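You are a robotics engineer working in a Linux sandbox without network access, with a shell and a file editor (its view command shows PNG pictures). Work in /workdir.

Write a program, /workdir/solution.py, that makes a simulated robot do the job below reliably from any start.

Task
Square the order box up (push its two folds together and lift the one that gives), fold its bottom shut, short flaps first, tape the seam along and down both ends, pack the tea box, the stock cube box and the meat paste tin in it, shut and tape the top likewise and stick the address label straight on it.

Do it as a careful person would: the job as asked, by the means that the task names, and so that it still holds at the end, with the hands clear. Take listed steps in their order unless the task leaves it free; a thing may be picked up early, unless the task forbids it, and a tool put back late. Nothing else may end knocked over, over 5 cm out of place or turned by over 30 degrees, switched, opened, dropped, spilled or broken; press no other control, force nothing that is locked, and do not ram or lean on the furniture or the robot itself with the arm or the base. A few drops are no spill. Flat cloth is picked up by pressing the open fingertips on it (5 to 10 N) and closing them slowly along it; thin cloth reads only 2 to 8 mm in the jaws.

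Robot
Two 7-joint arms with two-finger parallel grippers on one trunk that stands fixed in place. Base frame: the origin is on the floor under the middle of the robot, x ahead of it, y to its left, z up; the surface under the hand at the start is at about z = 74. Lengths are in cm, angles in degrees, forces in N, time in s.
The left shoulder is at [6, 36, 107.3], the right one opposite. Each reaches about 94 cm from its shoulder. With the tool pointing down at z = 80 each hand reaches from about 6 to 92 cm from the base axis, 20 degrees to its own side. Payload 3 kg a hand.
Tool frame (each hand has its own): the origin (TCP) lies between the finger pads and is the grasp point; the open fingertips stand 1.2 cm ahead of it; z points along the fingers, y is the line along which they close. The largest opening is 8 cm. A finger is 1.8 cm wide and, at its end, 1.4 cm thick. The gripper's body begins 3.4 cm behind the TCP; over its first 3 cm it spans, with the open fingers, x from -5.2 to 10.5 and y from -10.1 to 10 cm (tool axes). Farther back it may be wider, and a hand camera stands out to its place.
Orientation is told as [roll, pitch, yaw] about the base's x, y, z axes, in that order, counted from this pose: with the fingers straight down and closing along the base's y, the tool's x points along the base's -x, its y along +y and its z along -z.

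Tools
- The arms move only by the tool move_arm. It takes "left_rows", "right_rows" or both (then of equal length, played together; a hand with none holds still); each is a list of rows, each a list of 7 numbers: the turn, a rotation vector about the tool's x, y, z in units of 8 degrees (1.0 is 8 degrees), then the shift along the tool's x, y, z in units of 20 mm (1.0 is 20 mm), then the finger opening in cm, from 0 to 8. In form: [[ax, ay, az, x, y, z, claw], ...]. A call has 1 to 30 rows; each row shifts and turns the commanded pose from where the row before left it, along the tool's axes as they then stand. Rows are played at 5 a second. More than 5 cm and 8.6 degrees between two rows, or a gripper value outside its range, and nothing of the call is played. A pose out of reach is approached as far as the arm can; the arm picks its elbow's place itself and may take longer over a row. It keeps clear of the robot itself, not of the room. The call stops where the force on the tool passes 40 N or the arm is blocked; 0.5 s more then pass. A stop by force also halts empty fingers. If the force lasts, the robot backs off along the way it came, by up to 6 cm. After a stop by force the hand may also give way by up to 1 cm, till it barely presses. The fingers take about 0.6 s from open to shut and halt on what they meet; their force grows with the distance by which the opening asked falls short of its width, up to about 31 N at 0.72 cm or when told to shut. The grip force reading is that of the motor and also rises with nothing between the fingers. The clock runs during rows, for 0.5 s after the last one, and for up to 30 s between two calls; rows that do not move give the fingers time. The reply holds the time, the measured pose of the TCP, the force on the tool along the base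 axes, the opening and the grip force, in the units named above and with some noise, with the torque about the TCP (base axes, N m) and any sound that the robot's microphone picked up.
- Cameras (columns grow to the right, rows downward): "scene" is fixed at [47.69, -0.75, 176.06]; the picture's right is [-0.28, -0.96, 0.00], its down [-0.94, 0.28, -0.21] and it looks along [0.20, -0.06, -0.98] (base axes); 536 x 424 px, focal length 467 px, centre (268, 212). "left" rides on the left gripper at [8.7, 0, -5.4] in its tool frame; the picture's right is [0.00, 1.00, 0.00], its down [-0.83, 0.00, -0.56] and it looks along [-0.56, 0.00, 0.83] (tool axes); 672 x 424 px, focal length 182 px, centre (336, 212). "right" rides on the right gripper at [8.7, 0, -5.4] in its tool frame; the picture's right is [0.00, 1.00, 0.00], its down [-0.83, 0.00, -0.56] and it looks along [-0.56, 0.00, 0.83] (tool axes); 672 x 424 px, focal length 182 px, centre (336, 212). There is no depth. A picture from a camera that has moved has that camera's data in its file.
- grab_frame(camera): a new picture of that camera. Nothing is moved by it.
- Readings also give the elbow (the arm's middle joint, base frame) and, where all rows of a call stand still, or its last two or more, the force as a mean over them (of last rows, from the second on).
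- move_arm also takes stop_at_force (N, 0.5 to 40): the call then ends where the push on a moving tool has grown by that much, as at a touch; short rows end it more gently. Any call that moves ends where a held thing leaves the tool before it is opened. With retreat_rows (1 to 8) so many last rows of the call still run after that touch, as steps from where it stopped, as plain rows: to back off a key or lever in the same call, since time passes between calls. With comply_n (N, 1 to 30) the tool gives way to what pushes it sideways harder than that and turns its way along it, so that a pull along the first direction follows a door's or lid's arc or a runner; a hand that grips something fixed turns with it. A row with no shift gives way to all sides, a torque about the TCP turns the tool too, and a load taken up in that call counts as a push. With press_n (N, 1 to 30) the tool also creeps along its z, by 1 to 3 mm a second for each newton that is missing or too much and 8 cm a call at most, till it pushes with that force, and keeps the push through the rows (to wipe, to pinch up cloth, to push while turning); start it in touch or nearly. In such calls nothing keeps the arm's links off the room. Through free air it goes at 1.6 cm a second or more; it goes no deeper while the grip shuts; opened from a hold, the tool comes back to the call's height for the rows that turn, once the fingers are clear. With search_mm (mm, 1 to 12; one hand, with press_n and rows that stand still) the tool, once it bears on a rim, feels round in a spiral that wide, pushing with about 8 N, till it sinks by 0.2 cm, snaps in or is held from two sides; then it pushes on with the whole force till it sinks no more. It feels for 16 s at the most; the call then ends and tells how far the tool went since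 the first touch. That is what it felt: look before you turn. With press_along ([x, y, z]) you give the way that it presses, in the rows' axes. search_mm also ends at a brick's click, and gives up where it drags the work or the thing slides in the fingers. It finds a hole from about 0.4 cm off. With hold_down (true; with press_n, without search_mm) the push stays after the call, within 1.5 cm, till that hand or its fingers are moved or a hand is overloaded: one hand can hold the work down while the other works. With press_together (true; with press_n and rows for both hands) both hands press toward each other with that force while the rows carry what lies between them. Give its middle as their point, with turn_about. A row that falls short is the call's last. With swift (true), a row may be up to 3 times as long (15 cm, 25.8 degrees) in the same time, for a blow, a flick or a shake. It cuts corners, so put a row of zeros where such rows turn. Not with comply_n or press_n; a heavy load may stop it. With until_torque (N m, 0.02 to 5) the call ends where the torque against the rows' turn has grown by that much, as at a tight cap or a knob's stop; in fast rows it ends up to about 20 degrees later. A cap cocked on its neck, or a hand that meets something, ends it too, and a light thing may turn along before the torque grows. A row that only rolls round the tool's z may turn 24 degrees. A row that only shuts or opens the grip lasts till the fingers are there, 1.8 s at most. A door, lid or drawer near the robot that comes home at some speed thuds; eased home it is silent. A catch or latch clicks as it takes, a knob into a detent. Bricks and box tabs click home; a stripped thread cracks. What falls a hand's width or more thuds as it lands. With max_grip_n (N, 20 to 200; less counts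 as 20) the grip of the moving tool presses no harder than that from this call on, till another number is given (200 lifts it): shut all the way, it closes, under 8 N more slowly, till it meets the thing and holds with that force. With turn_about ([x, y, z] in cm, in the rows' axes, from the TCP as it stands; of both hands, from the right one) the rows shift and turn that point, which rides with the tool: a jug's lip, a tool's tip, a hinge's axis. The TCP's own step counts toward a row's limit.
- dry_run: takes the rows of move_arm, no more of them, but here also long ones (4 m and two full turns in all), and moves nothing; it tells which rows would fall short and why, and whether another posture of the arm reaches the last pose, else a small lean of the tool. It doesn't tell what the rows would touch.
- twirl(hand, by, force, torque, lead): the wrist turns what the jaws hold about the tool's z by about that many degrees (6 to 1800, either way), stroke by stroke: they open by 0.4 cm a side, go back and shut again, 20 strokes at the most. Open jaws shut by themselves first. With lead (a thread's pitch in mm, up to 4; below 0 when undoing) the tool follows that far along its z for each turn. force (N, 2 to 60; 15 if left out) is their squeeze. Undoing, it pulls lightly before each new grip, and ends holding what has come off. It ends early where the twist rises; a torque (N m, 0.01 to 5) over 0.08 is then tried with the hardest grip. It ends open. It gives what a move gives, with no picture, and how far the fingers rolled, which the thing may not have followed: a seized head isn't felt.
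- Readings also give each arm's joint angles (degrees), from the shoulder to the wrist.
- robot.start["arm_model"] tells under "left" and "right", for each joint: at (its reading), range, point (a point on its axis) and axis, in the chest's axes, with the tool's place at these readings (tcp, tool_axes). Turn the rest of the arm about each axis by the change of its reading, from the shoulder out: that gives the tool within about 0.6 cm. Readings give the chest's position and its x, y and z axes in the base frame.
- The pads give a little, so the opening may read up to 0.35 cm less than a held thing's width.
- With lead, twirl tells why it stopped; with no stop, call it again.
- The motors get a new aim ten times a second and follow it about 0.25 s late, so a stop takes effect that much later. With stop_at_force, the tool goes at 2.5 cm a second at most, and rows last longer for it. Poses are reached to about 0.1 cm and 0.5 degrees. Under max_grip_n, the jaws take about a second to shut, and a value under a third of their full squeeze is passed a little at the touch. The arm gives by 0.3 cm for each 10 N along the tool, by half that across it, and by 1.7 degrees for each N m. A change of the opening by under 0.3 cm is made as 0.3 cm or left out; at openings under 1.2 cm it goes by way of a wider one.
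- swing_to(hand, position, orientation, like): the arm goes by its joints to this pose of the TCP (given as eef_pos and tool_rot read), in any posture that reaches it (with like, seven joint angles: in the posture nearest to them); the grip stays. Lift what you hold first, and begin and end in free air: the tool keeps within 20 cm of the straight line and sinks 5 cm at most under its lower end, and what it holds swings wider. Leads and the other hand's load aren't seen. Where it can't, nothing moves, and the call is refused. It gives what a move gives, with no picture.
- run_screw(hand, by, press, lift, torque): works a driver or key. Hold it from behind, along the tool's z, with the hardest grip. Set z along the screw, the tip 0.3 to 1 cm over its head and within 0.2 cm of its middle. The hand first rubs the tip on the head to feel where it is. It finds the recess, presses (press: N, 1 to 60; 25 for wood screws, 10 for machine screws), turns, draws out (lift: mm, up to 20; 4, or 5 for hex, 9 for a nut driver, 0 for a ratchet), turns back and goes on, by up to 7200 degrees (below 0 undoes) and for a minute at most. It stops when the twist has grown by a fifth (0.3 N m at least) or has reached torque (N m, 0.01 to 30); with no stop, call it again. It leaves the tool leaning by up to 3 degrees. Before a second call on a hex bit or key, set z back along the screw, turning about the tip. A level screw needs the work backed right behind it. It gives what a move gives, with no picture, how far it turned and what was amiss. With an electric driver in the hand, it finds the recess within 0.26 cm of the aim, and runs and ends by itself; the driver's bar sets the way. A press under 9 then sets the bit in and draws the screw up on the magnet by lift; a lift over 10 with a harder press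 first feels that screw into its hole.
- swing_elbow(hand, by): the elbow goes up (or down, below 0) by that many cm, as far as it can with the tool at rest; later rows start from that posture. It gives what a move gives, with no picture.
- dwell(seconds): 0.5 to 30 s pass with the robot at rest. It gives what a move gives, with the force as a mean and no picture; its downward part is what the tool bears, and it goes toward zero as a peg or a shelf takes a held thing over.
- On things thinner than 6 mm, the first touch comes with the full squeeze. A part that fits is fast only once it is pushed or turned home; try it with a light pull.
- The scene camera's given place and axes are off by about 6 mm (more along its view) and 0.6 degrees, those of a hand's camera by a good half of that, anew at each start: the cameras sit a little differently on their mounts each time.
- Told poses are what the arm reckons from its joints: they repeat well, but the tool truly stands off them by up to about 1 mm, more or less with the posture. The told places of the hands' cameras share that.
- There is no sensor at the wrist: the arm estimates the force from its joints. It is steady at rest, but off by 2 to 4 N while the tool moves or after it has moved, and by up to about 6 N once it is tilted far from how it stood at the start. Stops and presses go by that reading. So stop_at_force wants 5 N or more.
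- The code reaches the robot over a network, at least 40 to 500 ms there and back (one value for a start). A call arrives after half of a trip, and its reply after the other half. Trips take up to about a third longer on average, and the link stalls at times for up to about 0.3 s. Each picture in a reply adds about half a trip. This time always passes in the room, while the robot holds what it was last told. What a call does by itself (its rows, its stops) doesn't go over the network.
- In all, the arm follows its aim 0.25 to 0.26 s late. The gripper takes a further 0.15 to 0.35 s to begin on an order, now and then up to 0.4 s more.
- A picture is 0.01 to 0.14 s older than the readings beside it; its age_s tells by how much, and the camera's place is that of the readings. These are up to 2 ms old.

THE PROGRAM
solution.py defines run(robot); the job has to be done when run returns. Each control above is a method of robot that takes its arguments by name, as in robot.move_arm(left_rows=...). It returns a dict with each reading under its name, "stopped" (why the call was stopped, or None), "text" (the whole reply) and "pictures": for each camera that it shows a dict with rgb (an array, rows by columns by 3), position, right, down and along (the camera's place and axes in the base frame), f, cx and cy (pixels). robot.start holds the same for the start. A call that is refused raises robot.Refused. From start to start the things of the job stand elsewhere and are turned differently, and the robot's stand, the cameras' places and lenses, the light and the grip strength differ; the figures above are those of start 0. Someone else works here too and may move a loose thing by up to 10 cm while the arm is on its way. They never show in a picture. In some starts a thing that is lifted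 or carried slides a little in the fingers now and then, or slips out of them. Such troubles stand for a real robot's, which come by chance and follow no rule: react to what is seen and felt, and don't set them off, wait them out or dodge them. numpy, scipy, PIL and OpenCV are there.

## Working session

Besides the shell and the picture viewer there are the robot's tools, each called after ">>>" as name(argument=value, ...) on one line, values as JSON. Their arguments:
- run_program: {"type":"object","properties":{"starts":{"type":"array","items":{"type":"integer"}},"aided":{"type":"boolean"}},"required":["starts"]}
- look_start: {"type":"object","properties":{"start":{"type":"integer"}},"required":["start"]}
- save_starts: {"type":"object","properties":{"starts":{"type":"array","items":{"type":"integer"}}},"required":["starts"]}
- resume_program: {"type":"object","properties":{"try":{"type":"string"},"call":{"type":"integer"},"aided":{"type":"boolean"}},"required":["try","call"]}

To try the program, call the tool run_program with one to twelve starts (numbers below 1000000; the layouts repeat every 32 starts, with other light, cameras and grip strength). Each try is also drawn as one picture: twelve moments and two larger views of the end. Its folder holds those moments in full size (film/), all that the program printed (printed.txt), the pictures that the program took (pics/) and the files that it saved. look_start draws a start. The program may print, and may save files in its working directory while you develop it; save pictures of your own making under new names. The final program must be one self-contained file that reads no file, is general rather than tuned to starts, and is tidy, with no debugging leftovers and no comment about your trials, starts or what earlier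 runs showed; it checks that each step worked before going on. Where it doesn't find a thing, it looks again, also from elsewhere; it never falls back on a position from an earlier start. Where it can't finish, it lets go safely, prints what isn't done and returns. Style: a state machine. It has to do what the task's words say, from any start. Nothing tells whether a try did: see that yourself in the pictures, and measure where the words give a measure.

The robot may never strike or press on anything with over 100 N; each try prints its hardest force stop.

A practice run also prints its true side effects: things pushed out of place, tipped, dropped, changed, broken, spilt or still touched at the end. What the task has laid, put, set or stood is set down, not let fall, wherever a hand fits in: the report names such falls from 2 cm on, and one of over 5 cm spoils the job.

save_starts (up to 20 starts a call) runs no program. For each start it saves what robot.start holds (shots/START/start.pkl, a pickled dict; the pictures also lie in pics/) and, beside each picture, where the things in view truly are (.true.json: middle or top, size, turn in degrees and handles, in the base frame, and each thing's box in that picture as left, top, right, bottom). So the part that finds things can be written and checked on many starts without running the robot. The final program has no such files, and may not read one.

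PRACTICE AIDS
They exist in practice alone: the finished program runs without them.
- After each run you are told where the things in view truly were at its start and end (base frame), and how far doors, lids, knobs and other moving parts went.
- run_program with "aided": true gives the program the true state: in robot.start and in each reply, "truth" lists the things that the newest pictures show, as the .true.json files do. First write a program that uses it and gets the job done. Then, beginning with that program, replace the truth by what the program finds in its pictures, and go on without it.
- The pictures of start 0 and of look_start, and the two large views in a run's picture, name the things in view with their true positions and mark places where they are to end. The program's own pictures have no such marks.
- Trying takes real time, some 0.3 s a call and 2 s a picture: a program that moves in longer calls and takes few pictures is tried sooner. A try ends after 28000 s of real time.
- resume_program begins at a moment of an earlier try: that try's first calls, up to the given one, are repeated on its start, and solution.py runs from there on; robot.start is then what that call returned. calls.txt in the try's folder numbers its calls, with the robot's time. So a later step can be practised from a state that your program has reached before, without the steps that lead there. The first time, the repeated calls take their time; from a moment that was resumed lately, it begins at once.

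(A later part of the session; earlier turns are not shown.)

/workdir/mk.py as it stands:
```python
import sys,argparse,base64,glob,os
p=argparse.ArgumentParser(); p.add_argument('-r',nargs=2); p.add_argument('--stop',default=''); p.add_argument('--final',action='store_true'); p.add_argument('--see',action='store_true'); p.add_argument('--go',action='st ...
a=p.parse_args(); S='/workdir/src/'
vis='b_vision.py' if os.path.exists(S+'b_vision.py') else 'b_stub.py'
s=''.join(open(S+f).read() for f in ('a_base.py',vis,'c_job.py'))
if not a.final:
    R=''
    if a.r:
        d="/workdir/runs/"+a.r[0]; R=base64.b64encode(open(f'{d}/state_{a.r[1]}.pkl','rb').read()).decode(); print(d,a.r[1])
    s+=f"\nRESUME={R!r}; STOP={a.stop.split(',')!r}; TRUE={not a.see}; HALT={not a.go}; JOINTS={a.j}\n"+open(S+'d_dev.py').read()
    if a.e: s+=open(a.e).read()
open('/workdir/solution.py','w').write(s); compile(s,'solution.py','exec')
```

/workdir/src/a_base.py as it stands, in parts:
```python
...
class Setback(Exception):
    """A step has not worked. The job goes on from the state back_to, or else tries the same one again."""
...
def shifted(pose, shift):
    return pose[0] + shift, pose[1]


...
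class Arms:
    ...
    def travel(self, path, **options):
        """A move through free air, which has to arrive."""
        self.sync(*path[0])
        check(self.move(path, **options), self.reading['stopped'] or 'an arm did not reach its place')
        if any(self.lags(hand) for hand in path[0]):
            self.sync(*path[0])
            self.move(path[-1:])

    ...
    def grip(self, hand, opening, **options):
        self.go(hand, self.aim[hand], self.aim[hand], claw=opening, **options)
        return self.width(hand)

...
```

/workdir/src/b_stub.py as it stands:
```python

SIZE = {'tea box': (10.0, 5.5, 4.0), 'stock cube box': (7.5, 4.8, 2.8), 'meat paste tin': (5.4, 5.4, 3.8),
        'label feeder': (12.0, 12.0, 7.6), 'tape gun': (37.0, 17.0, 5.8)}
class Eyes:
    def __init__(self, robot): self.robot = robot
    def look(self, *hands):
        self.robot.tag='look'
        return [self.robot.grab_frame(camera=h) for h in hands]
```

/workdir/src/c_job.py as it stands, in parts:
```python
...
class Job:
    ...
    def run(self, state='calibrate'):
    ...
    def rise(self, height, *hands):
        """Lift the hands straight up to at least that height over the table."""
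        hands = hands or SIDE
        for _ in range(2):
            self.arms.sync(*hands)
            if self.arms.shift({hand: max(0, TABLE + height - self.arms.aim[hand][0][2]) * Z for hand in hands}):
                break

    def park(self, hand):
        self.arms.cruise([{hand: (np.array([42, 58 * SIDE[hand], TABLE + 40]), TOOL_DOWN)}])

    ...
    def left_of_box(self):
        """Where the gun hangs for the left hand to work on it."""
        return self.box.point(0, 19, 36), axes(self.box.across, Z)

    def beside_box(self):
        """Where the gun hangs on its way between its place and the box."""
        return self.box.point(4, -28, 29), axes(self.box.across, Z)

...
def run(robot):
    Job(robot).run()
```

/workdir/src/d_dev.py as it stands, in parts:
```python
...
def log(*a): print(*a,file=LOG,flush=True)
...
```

>>> resume_program(try="116_start224", call=131, aided=true)

```text
start 224: the program ran to its end; ended at 634 s after 148 calls; force stops 0; side effects: none; picture: runs/119_start224/film.png
truly, at the start (base frame, cm): order box middle [66.7, -2.2, 74.2], turned -97.0 degrees; tea box middle [49.4, 14.6, 76.0], turned -91.0 degrees; order box inside top [62.3, -1.6, 82.8], turned -97.0 degrees; stock cube box middle [72.5, -39.1, 75.4], turned 44.0 degrees; meat paste tin middle [61.5, -39.4, 75.9], turned 167.0 degrees; address label middle [55.6, 28.2, 81.5], turned -74.0 degrees; label feeder middle [58.1, 28.9, 77.7], turned -74.0 degrees; order box left bottom flap middle [58.2, 2.5, 74.9], turned to 0.0 degrees (shut 90.0, open 0.0); order box back wall middle [64.5, -19.0, 75.2], turned to 178.0 degrees (shut 90.0, open 0.0); order box front bottom flap middle [57.4, -1.0, 74.2], turned to 0.0 degrees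 (shut 90.0, open 0.0); order box back bottom flap middle [55.2, -17.8, 75.2], turned to 0.0 degrees (shut 90.0, open 0.0); red tape gun middle [70.7, -56.0, 76.9], turned 13.0 degrees; order box back top flap middle [73.8, -20.2, 75.2], turned to 0.0 degrees (shut 90.0, open 0.0); order box left wall middle [67.1, 1.3, 74.9], turned to 2.0 degrees (shut 90.0, open 0.0); order box left top flap middle [76.0, 0.2, 74.9], turned to 0.0 degrees (shut 90.0, open 0.0)
truly, at the end (base frame, cm): order box middle [60.2, -17.6, 87.6], turned -12.0 degrees; tea box middle [49.4, 14.6, 76.0], turned -91.0 degrees; order box inside top [62.1, -9.1, 92.1], turned -12.0 degrees; stock cube box middle [72.5, -39.1, 75.4], turned 44.0 degrees; meat paste tin middle [61.5, -39.4, 75.9], turned 167.0 degrees; address label middle [55.6, 28.2, 81.5], turned -74.0 degrees; order box front bottom flap middle [61.1, -13.4, 92.7], turned to 90.3 degrees (shut 90.0, open 0.0); order box left bottom flap middle [54.6, -7.7, 92.1], turned to 93.4 degrees (shut 90.0, open 0.0); order box back bottom flap middle [63.6, -5.0, 92.7], turned to 90.4 degrees (shut 90.0, open 0.0); order box left wall middle [50.5, -6.6, 87.6], turned to 87.7 degrees (shut 90.0, open 0.0); order box back wall middle [64.5, -0.8, 87.6], turned to 92.3 degrees (shut 90.0, open 0.0); order box front top flap middle [60.2, -17.5, 78.3], turned to 1.0 degrees (shut 90.0, open 0.0); order box left top flap middle [50.5, -6.6, 78.7], turned to 0.0 degrees (shut 90.0, open 0.0); label feeder middle [58.1, 28.9, 77.7], turned -74.0 degrees; order box back top flap middle [64.5, -0.8, 78.3], turned to 0.5 degrees (shut 90.0, open 0.0); order box right wall middle [74.3, -11.8, 87.6], turned to 87.7 degrees (shut 90.0, open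 0.0)
truly, parts that move: order box left bottom flap turns from 90 (shut) to 0 (open) degrees: 0 at the start, 0 to 94.4 on the way, 93.4 at the end; order box back wall turns from 90 (shut) to 0 (open) degrees: 178 at the start, 92.3 to 178 on the way, 92.3 at the end; order box front bottom flap turns from 90 (shut) to 0 (open) degrees: 0 at the start, 0 to 90.4 on the way, 90.3 at the end; order box back bottom flap turns from 90 (shut) to 0 (open) degrees: 0 at the start, 0 to 90.4 on the way, 90.4 at the end; order box back top flap turns from 90 (shut) to 0 (open) degrees: 0 at the start, -0.1 to 0.5 on the way, 0.5 at the end; order box left wall turns from 90 (shut) to 0 (open) degrees: 2 at the start, 2 to 87.7 on the way, 87.7 at the end; order box left top flap turns from 90 (shut) to 0 (open) degrees: 0 at the start, 0 to 0 on the way, 0 at the end; order box right bottom flap turns from 90 (shut) to 0 (open) degrees: 96.6 at the start, 96.6 to 96.6 on the way, 96.6 at the end
tape: the tape gun did not lie where the right hand could take it
tape: the tape gun did not lie where the right hand could take it
```

```bash
cd /workdir; sed -n '/call 156/,$p' runs/119_start224/log.txt | head -64 | cut -c1-260
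```

```text
== tape call 156 t324
157 t327 l[49.0,12.8,39.0] F[-2,0,-1] w7.99[0.2,-20.3,-0.1] q[-6,-26,35,138,7,46,24] r[49.0,-31.2,39.0] F[0,-1,-1] w7.99[0.1,-20.0,-0.1] q[-17,-36,22,148,16,46,-5]  
   THING p10 tape gun [76.5,10.8,168.8] [0.89,0.0][0.74,0.0] err[0.1,-0.0,-0.2] ([73.1, 9.7, 76.9], 169.0, 0)
160 t330 l[49.0,12.8,39.0] F[-1,1,-2] w7.99[0.1,-19.8,-0.2] q[-6,-26,34,138,7,47,23] r[49.0,-31.3,39.0] F[0,-2,-1] w7.99[0.1,-20.0,-0.1] q[-17,-36,22,148,16,46,-5]  
   things tea[0.96,1.0]err[-0.1,0.1,-1.1] stock[0.4,0.88]err[0.1,0.3,-1.1] meat[1.0,1.0]err[0.2,-0.3,0.0] tape[0.89,0.0]err[0.1,-0.0,-0.3] label[0.86,0.48]err[0.1,0.4,-89.4]
   BOX p12 long flaps ajar -> long flaps ajar[62.5,-9.2,-13.1] [0.81,0.7][0.31,0.72][0.75,0.43] err[0.2,0.0,-0.7] bbf46 fbf46 lbf94 lw88 rbf97 ([60.2, -17.6, 87.6], -12.0, 90)
163 t337 r[42.0,-58.0,40.2] F[0,-1,0] w7.99[-0.1,0.0,0.2] q[-30,-25,-1,134,0,71,-31]  
164 t343 l[75.8,12.0,33.7] F[0,1,-3] w7.99[0.3,0.0,168.7] q[-6,44,41,62,-27,83,-161]  
   THING p14 tape gun [76.6,10.8,-191.1] [0.98] err[0.0,-0.1,-0.1] ([73.1, 9.7, 76.9], 169.0, 0)
166 t345 l[78.5,10.5,14.9] F[-1,-1,0] w7.99[-0.4,0.0,169.0] q[-2,59,37,63,-34,68,-158]  
   THING p15 tape gun [76.8,10.8,-191.1] [0.86] err[-0.2,-0.1,-0.1] ([73.1, 9.7, 76.9], 169.0, 0)
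168 t349 l[76.8,10.8,9.0] F[0,1,1] w5.00[0.1,0.1,168.9] q[-4,60,36,70,-36,60,-156]  
169 t352 l[76.8,10.8,2.9] F[0,0,0] w5.00[0.1,0.1,168.9] q[-2,66,33,68,-37,56,-155]  
170 t354 l[76.8,10.8,2.9] F[0,2,0] w2.18 g22[0.0,0.1,168.9] q[-2,66,33,68,-37,56,-155]  
171 t361 l[71.2,10.8,42.8] F[-1,1,-6] w2.18 g22[-0.2,-0.3,-114.0] q[-1,32,34,63,-17,89,-85]  
172 t368 l[67.0,9.3,36.9] F[-1,1,-3] w2.18 g22[-32.8,55.9,19.0] q[-10,38,27,74,42,95,47]  
173 t370 l[67.0,9.3,33.7] F[-2,2,-3] w2.18 g22[-37.7,90.0,39.2] q[-19,35,31,96,72,85,54]  
174 t377 r[63.8,-4.5,35.8] F[-2,0,-3] w5.99[55.2,89.6,-48.0] q[-4,14,20,120,107,66,42]  
175 t379 r[63.6,-4.2,36.0] F[-2,0,-2] w5.99[-94.9,89.7,162.0] q[-4,13,21,120,108,66,43]  
176 t382 r[66.8,9.4,36.1] F[-2,-1,-2] w5.99[-90.3,89.7,166.6] q[5,28,28,100,110,50,42]  
177 t384 r[66.9,9.3,36.1] F[2,0,-2] w2.18 g22[-93.1,89.8,163.7] q[5,28,28,100,110,50,42]  
178 t385 l[67.0,9.3,33.7] F[-2,2,0] w5.99[66.4,89.9,143.2] q[-19,35,30,96,72,85,54]  
179 t388 l[70.2,23.0,33.7] F[-1,2,-1] w5.99[59.9,89.8,136.7] q[-27,40,26,86,66,98,57]  
180 t389 r[66.8,9.4,47.9] F[-1,1,-8] w2.18 g22[-127.3,89.7,129.6] q[5,20,28,96,105,46,56]  
181 t395 r[60.0,-37.3,47.9] F[-2,0,-6] w2.18 g22[-143.2,89.8,113.6] q[-26,1,1,119,84,100,59]  
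182 t401 r[65.4,-58.7,20.9] F[-1,-1,-2] w2.18 g22[0.1,0.3,12.9] q[-18,23,-3,106,1,52,-35]  
183 t404 r[65.6,-58.6,4.5] F[0,-1,-1] w2.18 g22[0.3,-0.7,12.3] q[-19,40,-2,106,3,34,-35]  
184 t406 r[65.6,-58.6,4.0] F[-2,0,-2] w2.18 g22[0.0,-0.1,12.4] q[-19,40,-2,106,2,34,-35] TOUCH 
185 t408 r[65.6,-58.6,3.9] F[0,0,0] w5.00[0.0,-0.3,12.4] q[-19,40,-2,106,2,33,-35]  
186 t410 r[65.5,-58.6,24.0] F[-1,-2,-1] w5.00[0.0,-0.2,12.3] q[-18,20,-3,105,1,55,-34]  
SETBACK the tape gun did not lie where the right hand could take it
187 t412 l[70.2,23.0,33.7] F[0,2,0] w7.51[64.6,89.9,141.4] q[-27,40,26,86,66,98,57]  
188 t413 r[65.5,-58.5,24.0] F[-1,-1,-1] w6.51[0.0,-0.3,12.4] q[-18,20,-3,105,1,55,-34]  
189 t415 l[70.2,23.0,33.8] F[-1,2,-1] w7.51[65.8,89.8,142.6] q[-27,40,26,86,66,98,58] r[65.5,-58.5,33.9] F[0,-1,-1] w6.51[0.0,-0.3,12.4] q[-18,15,-3,98,1,67,-34]  
== tape call 189 t415
190 t419 l[49.0,12.7,39.1] F[-1,-1,-2] w7.99[0.1,-20.2,0.0] q[-9,-27,37,138,9,46,22] r[48.9,-31.2,38.9] F[0,-2,0] w7.99[-0.1,-20.1,0.0] q[-6,-34,13,148,7,45,1]  
   THING p16 tape gun [69.8,-57.6,12.3,1.0] [0.79,0.59][0.98,0.76] err[1.3,0.0,-0.7] ([72.1, -59.0, 76.9], 13.0, 180)
193 t422 l[49.0,12.8,38.9] F[-1,0,-1] w7.99[0.1,-20.1,0.1] q[-9,-27,37,138,9,46,22] r[49.0,-31.2,39.0] F[0,-2,-1] w7.99[-0.1,-20.0,0.0] q[-7,-34,13,148,7,45,1]  
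   things tea[0.96,1.0]err[-0.1,0.1,-1.0] stock[0.38,0.92]err[0.1,0.2,0.1] meat[1.0,1.0]err[0.2,-0.3,-0.0] tape[0.79,0.92]err[0.1,0.0,-0.6] label[0.86,0.48]err[0.1,0.4,-89.3]
   BOX p18 long flaps ajar -> long flaps ajar[62.5,-9.2,-13.4] [0.8,0.69][0.33,0.73][0.78,0.45] err[0.1,0.0,-1.0] bbf46 fbf46 lbf94 lw88 rbf97 ([60.2, -17.6, 87.6], -12.0, 90)
196 t428 r[62.9,-59.2,24.8] F[-1,-1,-1] w7.99[0.1,0.0,12.6] q[-18,16,-4,110,2,54,-36]  
   THING p20 tape gun [68.7,-57.7,12.5,1.0] [0.95] err[0.2,0.2,-0.5] ([72.1, -59.0, 76.9], 13.0, 180)
198 t430 r[66.7,-58.1,15.0] F[0,-1,-1] w7.99[0.1,0.0,12.7] q[-17,29,-3,105,2,45,-34]  
   THING p21 tape gun [68.4,-57.7,12.6,1.0] [0.84] err[-0.1,0.3,-0.4] ([72.1, -59.0, 76.9], 13.0, 180)
200 t434 r[66.0,-58.2,9.0] F[0,-1,0] w5.00[0.1,0.0,12.2] q[-18,35,-3,107,3,39,-34]  
201 t438 r[66.1,-58.2,3.0] F[0,0,1] w5.00[0.1,0.0,12.2] q[-18,42,-2,105,3,33,-34]  
202 t441 r[66.1,-58.1,2.9] F[-1,-1,1] w2.18 g22[-0.1,-0.1,12.0] q[-18,42,-2,105,3,33,-34]  
203 t444 r[65.6,-58.5,20.9] F[-1,0,-5] w2.18 g22[-0.1,0.3,12.2] q[-18,23,-3,106,1,51,-34]  
204 t449 r[59.8,-37.5,29.0] F[0,1,-7] w2.18 g22[108.5,89.6,5.3] q[-28,18,3,123,80,97,38]  
205 t454 l[70.7,25.4,24.5] F[0,2,0] w1.00[110.0,89.3,-173.3] q[-32,53,31,82,56,94,54]  
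206 t456 r[59.8,-37.5,47.9] F[-2,0,-6] w2.18 g22[-166.3,90.0,90.4] q[-28,1,2,119,84,100,59]  
207 t462 r[66.7,9.3,36.0] F[-3,0,-5] w2.18 g22[-159.5,90.0,97.3] q[3,28,30,101,110,49,41]  
208 t464 l[69.2,18.8,24.5] F[-3,2,1] w1.00[99.7,89.5,176.4] q[-29,49,33,90,60,88,52]  
209 t468 l[67.8,13.0,24.4] F[2,5,-5] w0.96[91.3,89.6,168.0] q[-26,48,35,94,63,82,50]  
210 t472 l[72.2,31.6,36.1] F[0,0,-1] w1.00[0.0,-0.1,-13.9] q[-18,21,26,88,-10,73,-4]  
211 t476 l[67.0,9.3,49.6] F[0,-1,0] w5.99[0.2,-0.2,-103.0] q[-4,28,42,62,-19,96,-70]  
212 t480 l[67.1,9.3,43.6] F[0,-1,0] w5.99[0.2,-0.3,-103.0] q[-8,25,42,75,-17,86,-70]  
213 t481 l[67.0,9.2,43.6] F[-5,-2,-2] w2.18 g22[0.0,-0.2,-103.2] q[-8,25,42,75,-16,86,-70]  
214 t483 r[66.8,9.3,36.1] F[-1,0,-1] w5.99[131.8,89.8,28.6] q[3,28,30,101,110,49,41]  
215 t485 r[63.5,-4.3,36.1] F[-1,2,-2] w5.99[133.5,89.8,30.2] q[-9,14,26,120,107,65,42]  
216 t493 l[67.1,9.2,43.7] F[-1,-2,-2] w2.18 g22[-0.1,0.3,47.2] q[6,22,23,75,-8,85,75]  
217 t495 l[67.1,9.2,43.6] F[0,0,-1] w2.18 g22[0.1,0.3,77.1] q[9,21,19,75,-6,84,104]  
218 t498 r[66.7,9.3,33.7] F[-2,-1,-1] w5.99[131.4,89.8,28.2] q[3,30,30,101,111,50,38]  
219 t500 r[66.8,9.3,33.6] F[0,0,-2] w2.22 g22[-132.7,90.0,124.0] q[3,30,29,101,111,50,39]  
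```

View /workdir/runs/119_start224/film.png

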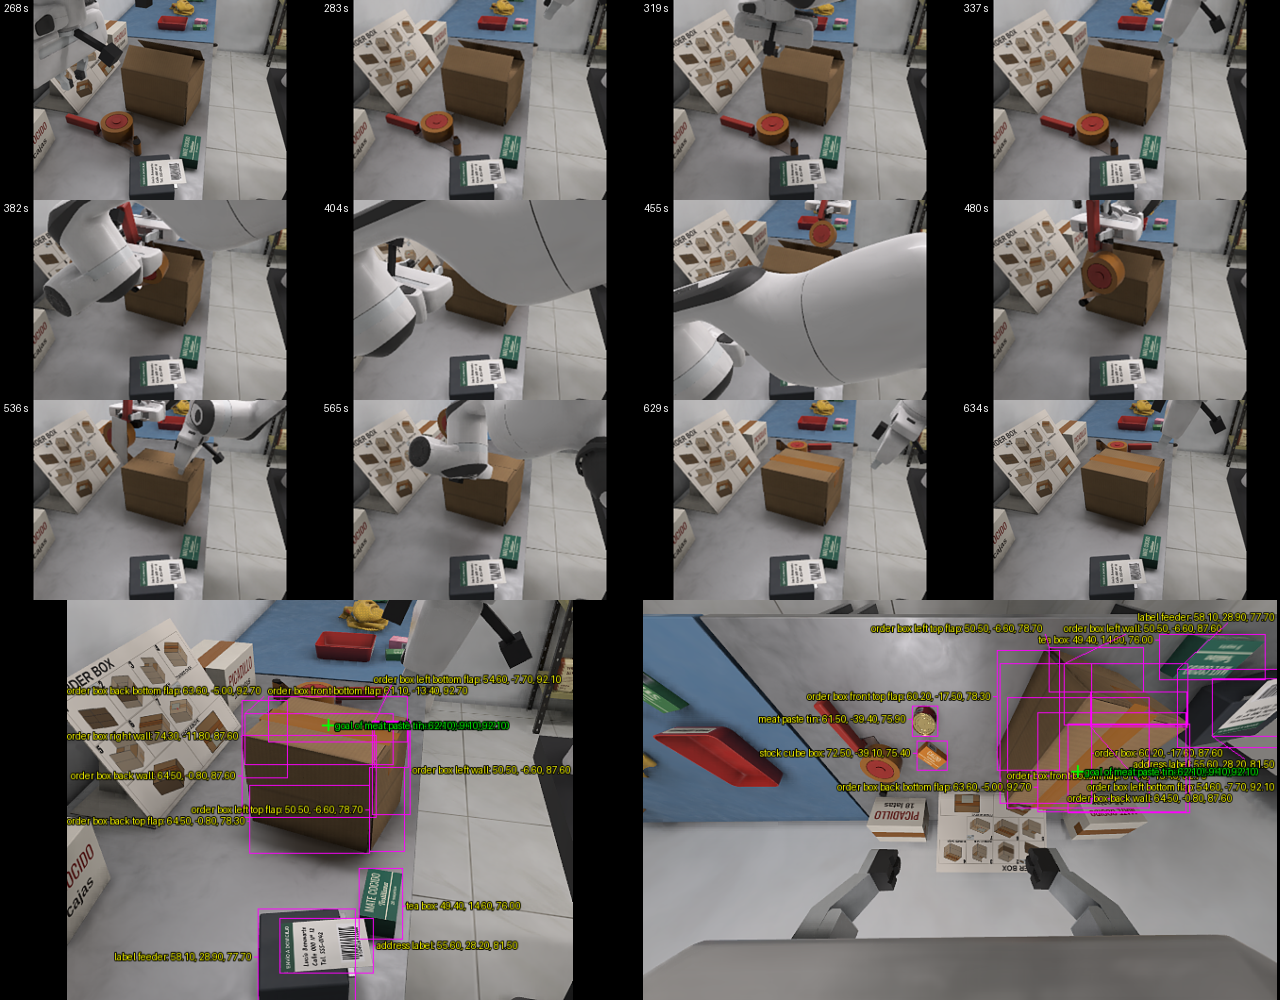

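```bash
cd /workdir; cat drops.py; python drops.py | tail -50 | cut -c1-220; sed -n 1,408p src/b_vision.py | grep -n "def \|^[A-Z_]* = " 
```

```text
import re,glob,sys
seen=set()
for d in sorted(glob.glob('runs/*_start*')):
    if int(d[5:8])<int(sys.argv[1]): continue
    try: L=open(d+'/log.txt').read().split('\n')
    except: continue
    for i,l in enumerate(L):
        if 'left the tool' in l and re.match(r'\d+ t',l):
            m=re.match(r'(\d+) t(\d+) ([lr])\[(.*?)\]',l)
            nx=next((x for x in L[i:] if x.startswith('   THING') or x.startswith('   LABEL')),'')
            n=re.search(r'p\d+ (.*?) (\[.*?\]|None).*?(\(\[.*\))?$',nx)
            k=(d[9:],m[4])
            if k in seen: continue
            seen.add(k); print(d[5:],m[1],m[3],m[4],'->',n and (n[1],n[2],n[3]))
6:def rectangle(length, width, along=0.0, across=0.0):
10:def circle(radius, along=0.0, across=0.0):
14:def sheet(outline, height):
18:def prism(outline, low, high):
23:def section(shear):
29:def flaps(rim, angles, outward=Z):
39:def lying_tube(shear):
47:def standing_box(deck, shear, *flap_angles):
52:FLAP_ANGLES = {'open': (0, 0, 0, 0), 'short flaps shut': (0, 90, 0, 90), 'long flaps ajar': (45, 90, 45, 90),
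55:GOODS = {'tea box': (10.0, 5.5, 4.0), 'stock cube box': (7.5, 4.8, 2.8), 'meat paste tin': (5.4, 5.4, 3.8)}
57:HANDLE = prism(rectangle(12.8, 2.0, -5.55), 1.6, 4.3)
61:LOOKS = {
69:FALLEN_LOOKS = {
77:LABEL_PAPER = [sheet(rectangle(9.8, 7.6, -0.8), 0)]
78:FEEDER_HEIGHT = 7.5
81:BLOCKS = {
90:def ramp(value, zero, one):
104:    def __init__(self, hand, picture):
121:    def correct(self, error):
128:    def project(self, points):
132:    def colour_map(self, colour):
147:    def sample(image, pixels, outside=0.0):
150:    def share(self, colour, points):
153:    def outline(self, faces, points, tangents):
166:    def edges(self, colour, pixels, normals, reach):
176:    def features(self):
185:def ray_gaps(first, second, first_rays, second_rays):
194:def search(views, colour, faces, spots, height):
214:def fit(views, colour, model, guess, height):
219:    def placed(values):
223:    def sides(values):
228:    def edge_points(values):
232:    def misses(values):
255:def locate(views, colour, model, spots, angles=(), height=0.0, tries=8, taken=lambda spot: False):
267:def grid(xs, ys, yaws):
271:def around(spot, span, turn):
276:def see_box(views, shapes, yaw, deck):
287:def facing_roll(views, gun):
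289:    def roll_seen(spot):
296:def facing_lid(views, tin):
300:    def lid_seen(spot):
308:def see_thing(views, name, taken, near=None, sure=0.68, anyhow=False):
310:    def attempt(fallen):
330:def see_in_box(view, name, box):
339:def see_gun_slip(views, pose):
350:def see_label(views, near, height):
355:def see_tape(views, box, deck):
357:    def covered(points, beside):
358:        def strength(view, across):
366:def see_table_edge(views):
379:    def __init__(self, robot):
383:    def look(self, *hands):
387:    def calibrate(self, views):
399:        def misses(errors):Traceback (most recent call last):
  File "/workdir/drops.py", line 4, in <module>
    if int(d[5:8])<int(sys.argv[1]): continue
                       ~~~~~~~~^^^
IndexError: list index out of range
```

```bash
cd /workdir; python drops.py 60 | cut -c1-200; sed -n 50,103p src/b_vision.py; sed -n 190,350p src/b_vision.py
```

```text
062_start0 275 l 51.6,27.0,13.0 -> None
064_start3 187 r 66.8,-25.3,25.9 -> ('stock cube box', '[67.0,-27.4,37.0]', '([67.2, -27.4, 75.4], 43.0, 0)')
067_start1 242 l 71.3,11.4,25.6 -> ('tea box', '[72.3,14.3,3.1]', '([72.1, 14.3, 76.0], -177.0, 0)')
067_start3 192 r 68.7,-34.9,25.2 -> ('stock cube box', '[67.3,-36.6,2.2]', '([67.5, -36.6, 75.4], 3.0, 0)')
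067_start7 112 r 70.5,-59.5,18.3 -> ('tape gun', 'None', '([69.9, -63.4, 76.7], 52.0, 176)')
075_start42 319 r 64.1,-52.0,14.3 -> ('tape gun', '[61.4,-51.0,20.3]', '([63.9, -48.5, 76.9], 20.0, 0)')
075_start46 144 r 67.0,-50.9,12.3 -> ('stock cube box', '[79.7,-21.9,17.8]', '([80.0, -21.9, 75.4], 24.0, 0)')
075_start46 353 r 67.1,-50.8,11.5 -> ('[78.4,35.0,-7.5]', '[1.0,0.97]', '([78.6, 35.0, 81.5], -98.0, 0)')
075_start55 156 r 65.0,-65.9,16.4 -> ('stock cube box', '[73.1,-45.9,97.8]', '([73.0, -46.0, 75.4], -81.0, 0)')
075_start63 296 r 63.7,-47.4,18.2 -> ('tape gun', '[62.8,-56.5,34.4]', '([64.5, -53.2, 76.9], 35.0, 0)')
085_start50 197 r 72.5,-26.5,25.7 -> ('stock cube box', '[71.1,-28.2,-5.2]', '([71.1, -28.0, 75.4], -6.0, 0)')
085_start53 391 r 63.1,-41.2,25.9 -> ('[74.5,32.9,-0.2]', '[1.0,1.0]', '([74.5, 33.0, 81.5], -90.0, 0)')
085_start59 303 r 74.2,-58.8,10.3 -> ('tape gun', '[74.4,-59.0,13.8]', '([76.9, -56.4, 76.9], 14.0, 0)')
088_start33 206 r 76.1,-22.9,25.4 -> ('stock cube box', '[76.9,-25.7,103.6]', '([77.3, -25.7, 75.4], -74.0, 0)')
088_start33 370 r 68.6,-40.3,24.9 -> ('tape gun', 'None', '([64.4, -39.9, 76.9], -67.0, 0)')
088_start45 118 r 69.0,-42.5,17.1 -> ('tape gun', '[66.7,-44.7,42.7,1.0]', '([69.9, -44.8, 76.7], 47.0, 176)')
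088_start62 219 r 50.6,-36.5,11.2 -> ('meat paste tin', '[50.2,-38.9,-0.0]', '([50.3, -39.0, 75.9], -93.0, 0)')
088_start62 259 l 52.7,31.0,25.1 -> ('tea box', '[53.7,33.1,24.2]', '([53.7, 33.0, 76.0], 24.0, 0)')
088_start63 302 r 83.9,-27.5,11.4 -> ('meat paste tin', '[84.4,-27.0,0.0]', '([84.7, -27.0, 75.9], 82.0, 0)')
091_start64 224 r 58.6,-39.6,21.1 -> ('meat paste tin', '[59.4,-38.0,-0.0]', '([59.4, -38.1, 75.9], 176.0, 0)')
091_start64 386 r 63.8,-47.3,25.5 -> ('tape gun', 'None', '([76.9, -22.5, 76.7], 21.0, 176)')
091_start70 244 l 57.6,22.9,25.9 -> ('tea box', 'None', '([56.8, 26.3, 76.0], -43.0, 0)')
091_start78 242 r 67.9,-23.7,11.3 -> ('meat paste tin', '[68.4,-23.9,-0.0]', '([68.5, -23.9, 75.9], -114.0, 0)')
091_start79 122 r 73.8,-47.5,21.0 -> ('tape gun', '[61.7,-59.0,-21.9]', '([65.3, -58.8, 76.9], -22.0, 0)')
091_start85 120 r 69.0,-47.4,20.6 -> ('tape gun', '[63.8,-52.3,75.2,1.0]', '([66.4, -50.7, 76.7], 78.0, 176)')
091_start85 148 l 69.1,29.3,45.7 -> ('tape gun', 'None', '([51.4, 22.0, 76.7], 35.0, 174)')
097_start105 113 r 67.6,-41.8,12.2 -> ('tape gun', '[66.4,-43.4,-2.2]', '([69.7, -41.7, 76.9], -2.0, 0)')
097_start116 117 r 81.0,-16.7,34.1 -> ('tape gun', 'None', '([91.1, -19.3, 76.9], 97.0, 0)')
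097_start122 264 l 60.9,5.1,25.8 -> ('tea box', 'None', '([60.1, 8.5, 76.0], 162.0, 0)')
097_start122 384 r 63.9,-47.7,12.8 -> ('tape gun', '[62.7,-49.2,5.9]', '([65.7, -47.1, 76.9], 6.0, 0)')
100_start133 230 r 80.8,-27.6,9.8 -> ('stock cube box', '[78.6,-28.4,22.2]', '([78.9, -28.4, 75.4], 27.0, 0)')
100_start133 380 r 78.4,-47.9,11.0 -> ('tape gun', '[77.9,-48.1,-3.3]', '([81.4, -46.5, 76.9], -3.0, 0)')
100_start138 290 l 56.7,15.2,25.1 -> ('tea box', '[55.4,18.2,79.4]', '([55.4, 18.1, 76.0], -100.0, 0)')
103_start141 374 r 62.8,-39.4,25.7 -> ('tape gun', '[79.6,-32.5,-100.0,1.0]', '([76.7, -34.5, 76.7], -106.0, 176)')
103_start150 241 r 73.4,-30.5,25.3 -> ('meat paste tin', '[76.4,-38.9,0.0]', '([76.3, -38.9, 75.9], -54.0, 180)')
103_start151 120 r 64.9,-65.8,15.2 -> ('tape gun', '[63.1,-69.3,4.9]', '([66.0, -67.1, 76.9], 5.0, 0)')
103_start151 294 l 52.5,9.1,11.6 -> ('tea box', '[52.8,9.2,148.9]', '([52.7, 9.1, 76.0], -31.0, 0)')
103_start151 317 l 52.6,9.4,11.7 -> ('tea box', '[52.9,9.3,148.5]', '([52.8, 9.2, 76.0], -31.0, 0)')
106_start152 238 r 47.2,-32.4,24.6 -> ('meat paste tin', '[48.0,-30.9,0.0]', '([48.1, -31.0, 75.9], -88.0, 0)')
106_start152 284 l 56.1,17.4,25.7 -> ('tea box', '[55.7,20.9,-20.0]', '([55.8, 20.7, 76.0], 159.0, 0)')
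106_start158 247 l 55.3,32.7,11.8 -> ('tea box', '[55.9,32.5,22.3]', '([55.8, 32.4, 76.0], 22.0, 0)')
106_start159 441 l 66.5,9.7,43.5 -> ('tape gun', 'None', '([73.2, 3.1, 82.7], 72.0, 90)')
106_start176 394 r 65.1,-51.0,24.0 -> ('tape gun', 'None', '([40.5, -28.0, 99.2], -14.0, 90)')
106_start176 443 r 63.2,-50.1,24.2 -> ('tape gun', 'None', '([53.1, -49.1, 76.9], -62.0, 0)')
110_start202 18 r 61.6,-35.9,11.3 -> ('meat paste tin', '[61.6,-35.8,85.0,1.0]', '([61.4, -35.5, 76.7], -85.0, 90)')
112_start217 230 l 49.0,11.8,39.1 -> ('stock cube box', '[72.6,-34.8,-16.3]', '([72.3, -34.9, 75.4], 162.0, 0)')
112_start219 115 r 71.4,-54.0,22.6 -> ('tape gun', '[76.6,-54.9,7.1]', '([79.5, -52.6, 76.9], 7.0, 0)')
112_start223 369 r 64.3,-47.3,5.8 -> ('tape gun', '[64.0,-47.5,4.0]', '([67.0, -45.5, 76.9], 4.0, 0)')
115_start221 111 r 74.8,-55.7,20.9 -> ('tape gun', '[80.0,-58.5,20.8]', '([82.7, -56.2, 76.9], 21.0, 0)')


FLAP_ANGLES = {'open': (0, 0, 0, 0), 'short flaps shut': (0, 90, 0, 90), 'long flaps ajar': (45, 90, 45, 90),
               'shut': (90, 90, 90, 90)}

GOODS = {'tea box': (10.0, 5.5, 4.0), 'stock cube box': (7.5, 4.8, 2.8), 'meat paste tin': (5.4, 5.4, 3.8)}

HANDLE = prism(rectangle(12.8, 2.0, -5.55), 1.6, 4.3)

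# For each thing on the table: its colour, the parts that have that colour and the ways it is turned at first.
# The gun's Spot is where the jaws take it.
LOOKS = {
    'tea box': ('green', prism(rectangle(10.0, 5.5), 0, 4.0), range(0, 180, 20)),
    'stock cube box': ('orange', prism(rectangle(7.5, 4.8), 0, 2.8), range(0, 180, 20)),
    'meat paste tin': ('gold', [sheet(circle(2.7), 3.8)], [0]),
    'tape gun': ('red', HANDLE + [sheet(circle(3.6, 6.85, 2.75), 5.4)], range(-48, 49, 8)),
    'label feeder': ('dark', prism(rectangle(11.0, 12.0), 0, 7.3), range(-36, 37, 18)),
}
# The same for things that have fallen on another side, with all the ways they can be turned.
FALLEN_LOOKS = {
    'tea box': ('green', prism(rectangle(10.0, 4.0), 0, 5.5), range(0, 180, 20)),
    'stock cube box': ('orange', prism(rectangle(7.5, 2.8), 0, 4.8), range(0, 180, 20)),
    'meat paste tin': ('red and gold', [face[:, (0, 2, 1)] + 2.7 * Z for face in prism(circle(2.7), -1.9, 1.9)],
                       range(0, 180, 30)),
    'tape gun': ('red', prism(rectangle(11.6, 2.0, -6.15), 1.6, 4.3) + [sheet(circle(3.6, 6.85, -2.75)[12:19], 5.2)],
                 range(-144, 216, 8)),
}
LABEL_PAPER = [sheet(rectangle(9.8, 7.6, -0.8), 0)]
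FEEDER_HEIGHT = 7.5

# The room that each takes up, in blocks of length, width, height, along and across; the main one first.
BLOCKS = {
    **{name: [(*size, 0, 0)] for name, size in GOODS.items()},
    'tape gun': [(10.6, 10.6, 5.6, 6.9, 2.7), (13, 2.4, 4.4, -5.5, 0), (10, 6, 5.6, 14, -1.5)],
    'label feeder': [(11.2, 12, 7.7, 0, 0), (3.2, 7.8, 7.7, -7, 0)],
}


# ------------------------------------------------------------------ vision

def ramp(value, zero, one):
    return np.clip((value - zero) / (one - zero), 0, 1)


class View:
    """The part of a hand camera's picture that is clear of the fingers."""

    ROWS = 262
    # Hue, its tolerance, and the strengths at which a colour begins and is full.
    HUES = {'card': (55, 25, 0.06, 0.3), 'orange': (55, 20, 0.3, 0.55), 'gold': (85, 15, 0.08, 0.25),
            'green': (160, 25, 0.06, 0.25), 'red': (4, 18, 0.25, 0.6)}
    # The lightness at which a grey begins and is full.
    GREYS = {'dark': (-0.3, -0.6), 'white': (-0.1, 0.25)}

    return ((first_normals * second_rays).sum(axis=-1)
            / np.sqrt((first_normals ** 2).sum(axis=-1) + (second_normals ** 2).sum(axis=-1)))


def search(views, colour, faces, spots, height):
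    """The likeliest of the spots, best first: the model has its colour there and its surroundings have not."""
    middles = [face.mean(axis=0) for face in faces]
    rims = [np.vstack([face, (face + np.roll(face, 1, axis=0)) / 2]) for face in faces]
    inside = np.vstack([middle + 0.8 * (rim - middle) for middle, rim in zip(middles, rims)] + middles)
    low, high = inside.min(axis=0), inside.max(axis=0)
    ring = sheet((low + high)[:2] / 2 + circle(1.0) * (0.7 * (high - low)[:2] + 2), (low + high)[2] / 2)
    merits = []
    for part in np.array_split(spots, len(spots) // 1500 + 1):
        turns = Rotation.from_euler('z', part[:, 2:], degrees=True).as_matrix()
        points = np.vstack([inside, ring]) @ turns.transpose(0, 2, 1) + sheet(part[:, :2], TABLE + height)[:, None]
        shares = sum(view.share(colour, points) for view in views)
        merits.extend(shares[:, :len(inside)].mean(axis=1) - 0.6 * shares[:, len(inside):].mean(axis=1))
    merits = np.array(merits)
    while merits.max() > 0.15:
        best = spots[np.argmax(merits)]
        merits[np.linalg.norm((spots - best) * (1, 1, 0.03), axis=1) < 4] = 0
        yield best


def fit(views, colour, model, guess, height):
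    """Move x, y, yaw and the model's own angles until its outline lies on the colour's edges.

    Returns them with the share of the outline that does, in each view.
    """
    def placed(values):
        turn = rot(Z, values[2])
        return [face @ turn.T + (values[0], values[1], TABLE + height) for face in model(*values[3:])]

    def sides(values):
        faces = placed(values)
        starts = np.vstack(faces)
        return starts, np.vstack([np.roll(face, -1, axis=0) for face in faces]) - starts

    def edge_points(values):
        starts, spans = sides(values)
        return starts[owners] + fractions[:, None] * spans[owners]

    def misses(values):
        points = edge_points(values)
        return np.concatenate([((view.project(points[chosen]) - targets) * normals).sum(axis=1)
                               for view, chosen, targets, normals in matches] + [(values - guess)[2:] / 15])

    values = guess = np.array(guess, float)
    counts = np.ceil(np.linalg.norm(sides(values)[1], axis=1) / 0.9).astype(int)
    owners = np.repeat(np.arange(len(counts)), counts)
    fractions = np.concatenate([(np.arange(count) + 0.5) / count for count in counts])
    for reach in (14, 9, 6, 4, 3, 2):
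        matches, support = [], []
        for view in views:
            chosen, pixels, normals = view.outline(placed(values), edge_points(values), sides(values)[1][owners])
            offsets = view.edges(colour, pixels, normals, reach)
            seen = np.isfinite(offsets)
            matches.append((view, chosen[seen], (pixels + offsets[:, None] * normals)[seen], normals[seen]))
            in_picture = np.isfinite(view.sample(view.light, pixels, np.nan))
            support.append(np.sum(np.abs(offsets[seen]) < reach) / max(in_picture.sum(), len(chosen) / 2, 1))
        values = least_squares(misses, values, bounds=(guess - 20, guess + 20), loss='cauchy', f_scale=reach / 3,
                               max_nfev=8).x
    return values, np.array(support)


def locate(views, colour, model, spots, angles=(), height=0.0, tries=8, taken=lambda spot: False):
    """The best fit from among the spots that are not taken, and its support in each view."""
    fits = [(Spot(0, 0, 0), np.zeros(len(views)))]
    for guess in islice(search(views, colour, model(*angles), spots, height), tries):
        values, support = fit(views, colour, model, [*guess, *angles], height)
        if not taken(Spot(*values[:3])):
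            fits.append((Spot(*values[:3]), support))
            if support.mean() > 0.8:
                break
    return max(fits, key=lambda found: found[1].max() + found[1].mean())


def grid(xs, ys, yaws):
    return np.array(list(product(xs, ys, yaws)), float)


def around(spot, span, turn):
    offsets = np.arange(-span, span + 0.1, 1.5)
    return grid(spot.x + offsets, spot.y + offsets, spot.yaw + np.arange(-turn, turn + 1, 10))


def see_box(views, shapes, yaw, deck):
    """Which of the shapes the box has and where it is, or None. The first shape has the benefit of the doubt."""
    models = {'flat': (partial(lying_tube, 2), ()), 'lying': (lying_tube, (63,)),
              **{shape: (partial(standing_box, deck), (90, *angles)) for shape, angles in FLAP_ANGLES.items()}}
    spots = grid(np.arange(48, 87, 2), np.arange(-40, 21, 2), yaw + np.arange(-25, 26, 10))
    fits = {shape: locate(views, 'card', models[shape][0], spots, models[shape][1], tries=2) for shape in shapes}
    shape = max(fits, key=lambda shape: fits[shape][1].mean() + 0.08 * (shape == shapes[0]))
    spot, support = fits[shape]
    return (shape, replace(spot, yaw=wrap(spot.yaw + 35, 180) - 35)) if support.mean() > 0.55 else None


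def facing_roll(views, gun):
    """The handle of a fallen gun looks the same from both ends. The roll of tape tells which is the front."""
    def roll_seen(spot):
        rim = np.array([spot.point(*point, 5.2) for point in circle(4.4, 6.85, -2.75)])
        return sum(view.share('orange', rim).sum() for view in views)

    return max(gun, replace(gun.moved(-12.3), yaw=wrap(gun.yaw + 144) + 36, fallen=True), key=roll_seen)


def facing_lid(views, tin):
    """A fallen tin has much the same outline from all sides. Its golden ends tell how it is turned."""
    view = max(views, key=lambda view: view.share('red', sheet(circle(1.5, tin.x, tin.y), TABLE + 4)).sum())

    def lid_seen(spot):
        facing = unit(view.position - spot.point(up=2.7)) @ spot.across
        lid = np.array([spot.point(along, 1.9 * np.sign(facing), up) for along, up in circle(1.8, 0, 2.7)])
        return abs(facing) * (view.share('gold', lid).mean() - 0.5)

    return max((replace(tin, yaw=yaw) for yaw in range(0, 180, 5)), key=lid_seen)


def see_thing(views, name, taken, near=None, sure=0.68, anyhow=False):
    """Where the thing is, or None. With anyhow it may have fallen, else it lies as it did."""
    def attempt(fallen):
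        colour, faces, yaws = (FALLEN_LOOKS if fallen else LOOKS)[name]
        if anyhow:
            yaws = FALLEN_LOOKS[name][2]
        elif near and name == 'tape gun':
            yaws = near.yaw + np.array(LOOKS[name][2])
        places = around(near, 12, 0) if near else grid(np.arange(42, 103, 1.5), np.arange(-76, 53, 1.5), [0])
        spots = np.vstack([places * (1, 1, 0) + (0, 0, yaw) for yaw in yaws])
        spot, support = locate(views, colour, lambda: faces, spots, tries=8 if near else 20, taken=taken)
        return replace(spot, fallen=fallen), support.max()

    spot, support = max(map(attempt, (False, True) if anyhow else (bool(near and near.fallen),)),
                        key=lambda found: found[1] - 0.05 * found[0].fallen)
    if spot.fallen and name == 'tape gun' and anyhow:
        spot = facing_roll(views, spot)
    elif spot.fallen and name == 'meat paste tin':
        spot = facing_lid(views, spot)
    return spot if support > sure else None


def see_in_box(view, name, box):
    """Whether some square centimetres of the thing's colour show inside the box, however it lies there."""
    floor = np.array([box.point(along / 2, across / 2, 3) for along, across in product(range(-22, 23), range(-16, 17))])
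    shows = view.share(FALLEN_LOOKS[name][0], floor) > 0.7
    if name == 'stock cube box':  # the tape in the seam has its colour, but lies in the shade
        shows &= view.sample(view.light, view.project(floor)) > -1
    return shows.sum() / 4 > 6


def see_gun_slip(views, pose):
    """How the gun has shifted and turned in the jaws of the hand at that pose, in its tool frame, or None."""
    # It can only move in the plane of the pads, so that plane takes the table's place.
    plane = pose[1][:, (0, 2, 1)] * (-1, 1, 1)
    for view in views:
        view.position, view.axes = (view.position - pose[0]) @ plane + TABLE * Z, plane.T @ view.axes
    handle = [(face - HANDLE_HEIGHT * Z)[:, (0, 2, 1)] * (1, -1, 1) for face in HANDLE]
    spot, support = locate(views, 'red', lambda: handle, grid(range(-1, 12), (-1, 0, 1), range(-20, 25, 4)))
    return (np.array([-spot.x, 0, spot.y]), rot(Y, spot.yaw)) if support.max() > 0.5 else None


def see_label(views, near, height):
```

```bash
cd /workdir; cat > e.py <<'E'
def experiment(job,spy):
    usual=job.present_gun; st={'n':0}
    def present():
        if st['n']: return usual()
        st['n']=1; a=job.arms
        a.travel([{'right': job.beside_box()}], step=2.5, turn=6)
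        hanging=job.left_of_box(); job.park('left'); job.rise(job.deck+29,'right')
        a.travel([{'right':shifted(hanging,(job.deck-7)*Z)},{'right':hanging}],step=2.5)
        a.grip('right',6); spy.dwell(seconds=2); a.grip('right',0); log('OWN DROP')
        raise Setback('own drop')
    job.present_gun=present
    job.run()
E
python mk.py --go --see -j -e e.py --stop turn_upright
```

```text
(no output)
```

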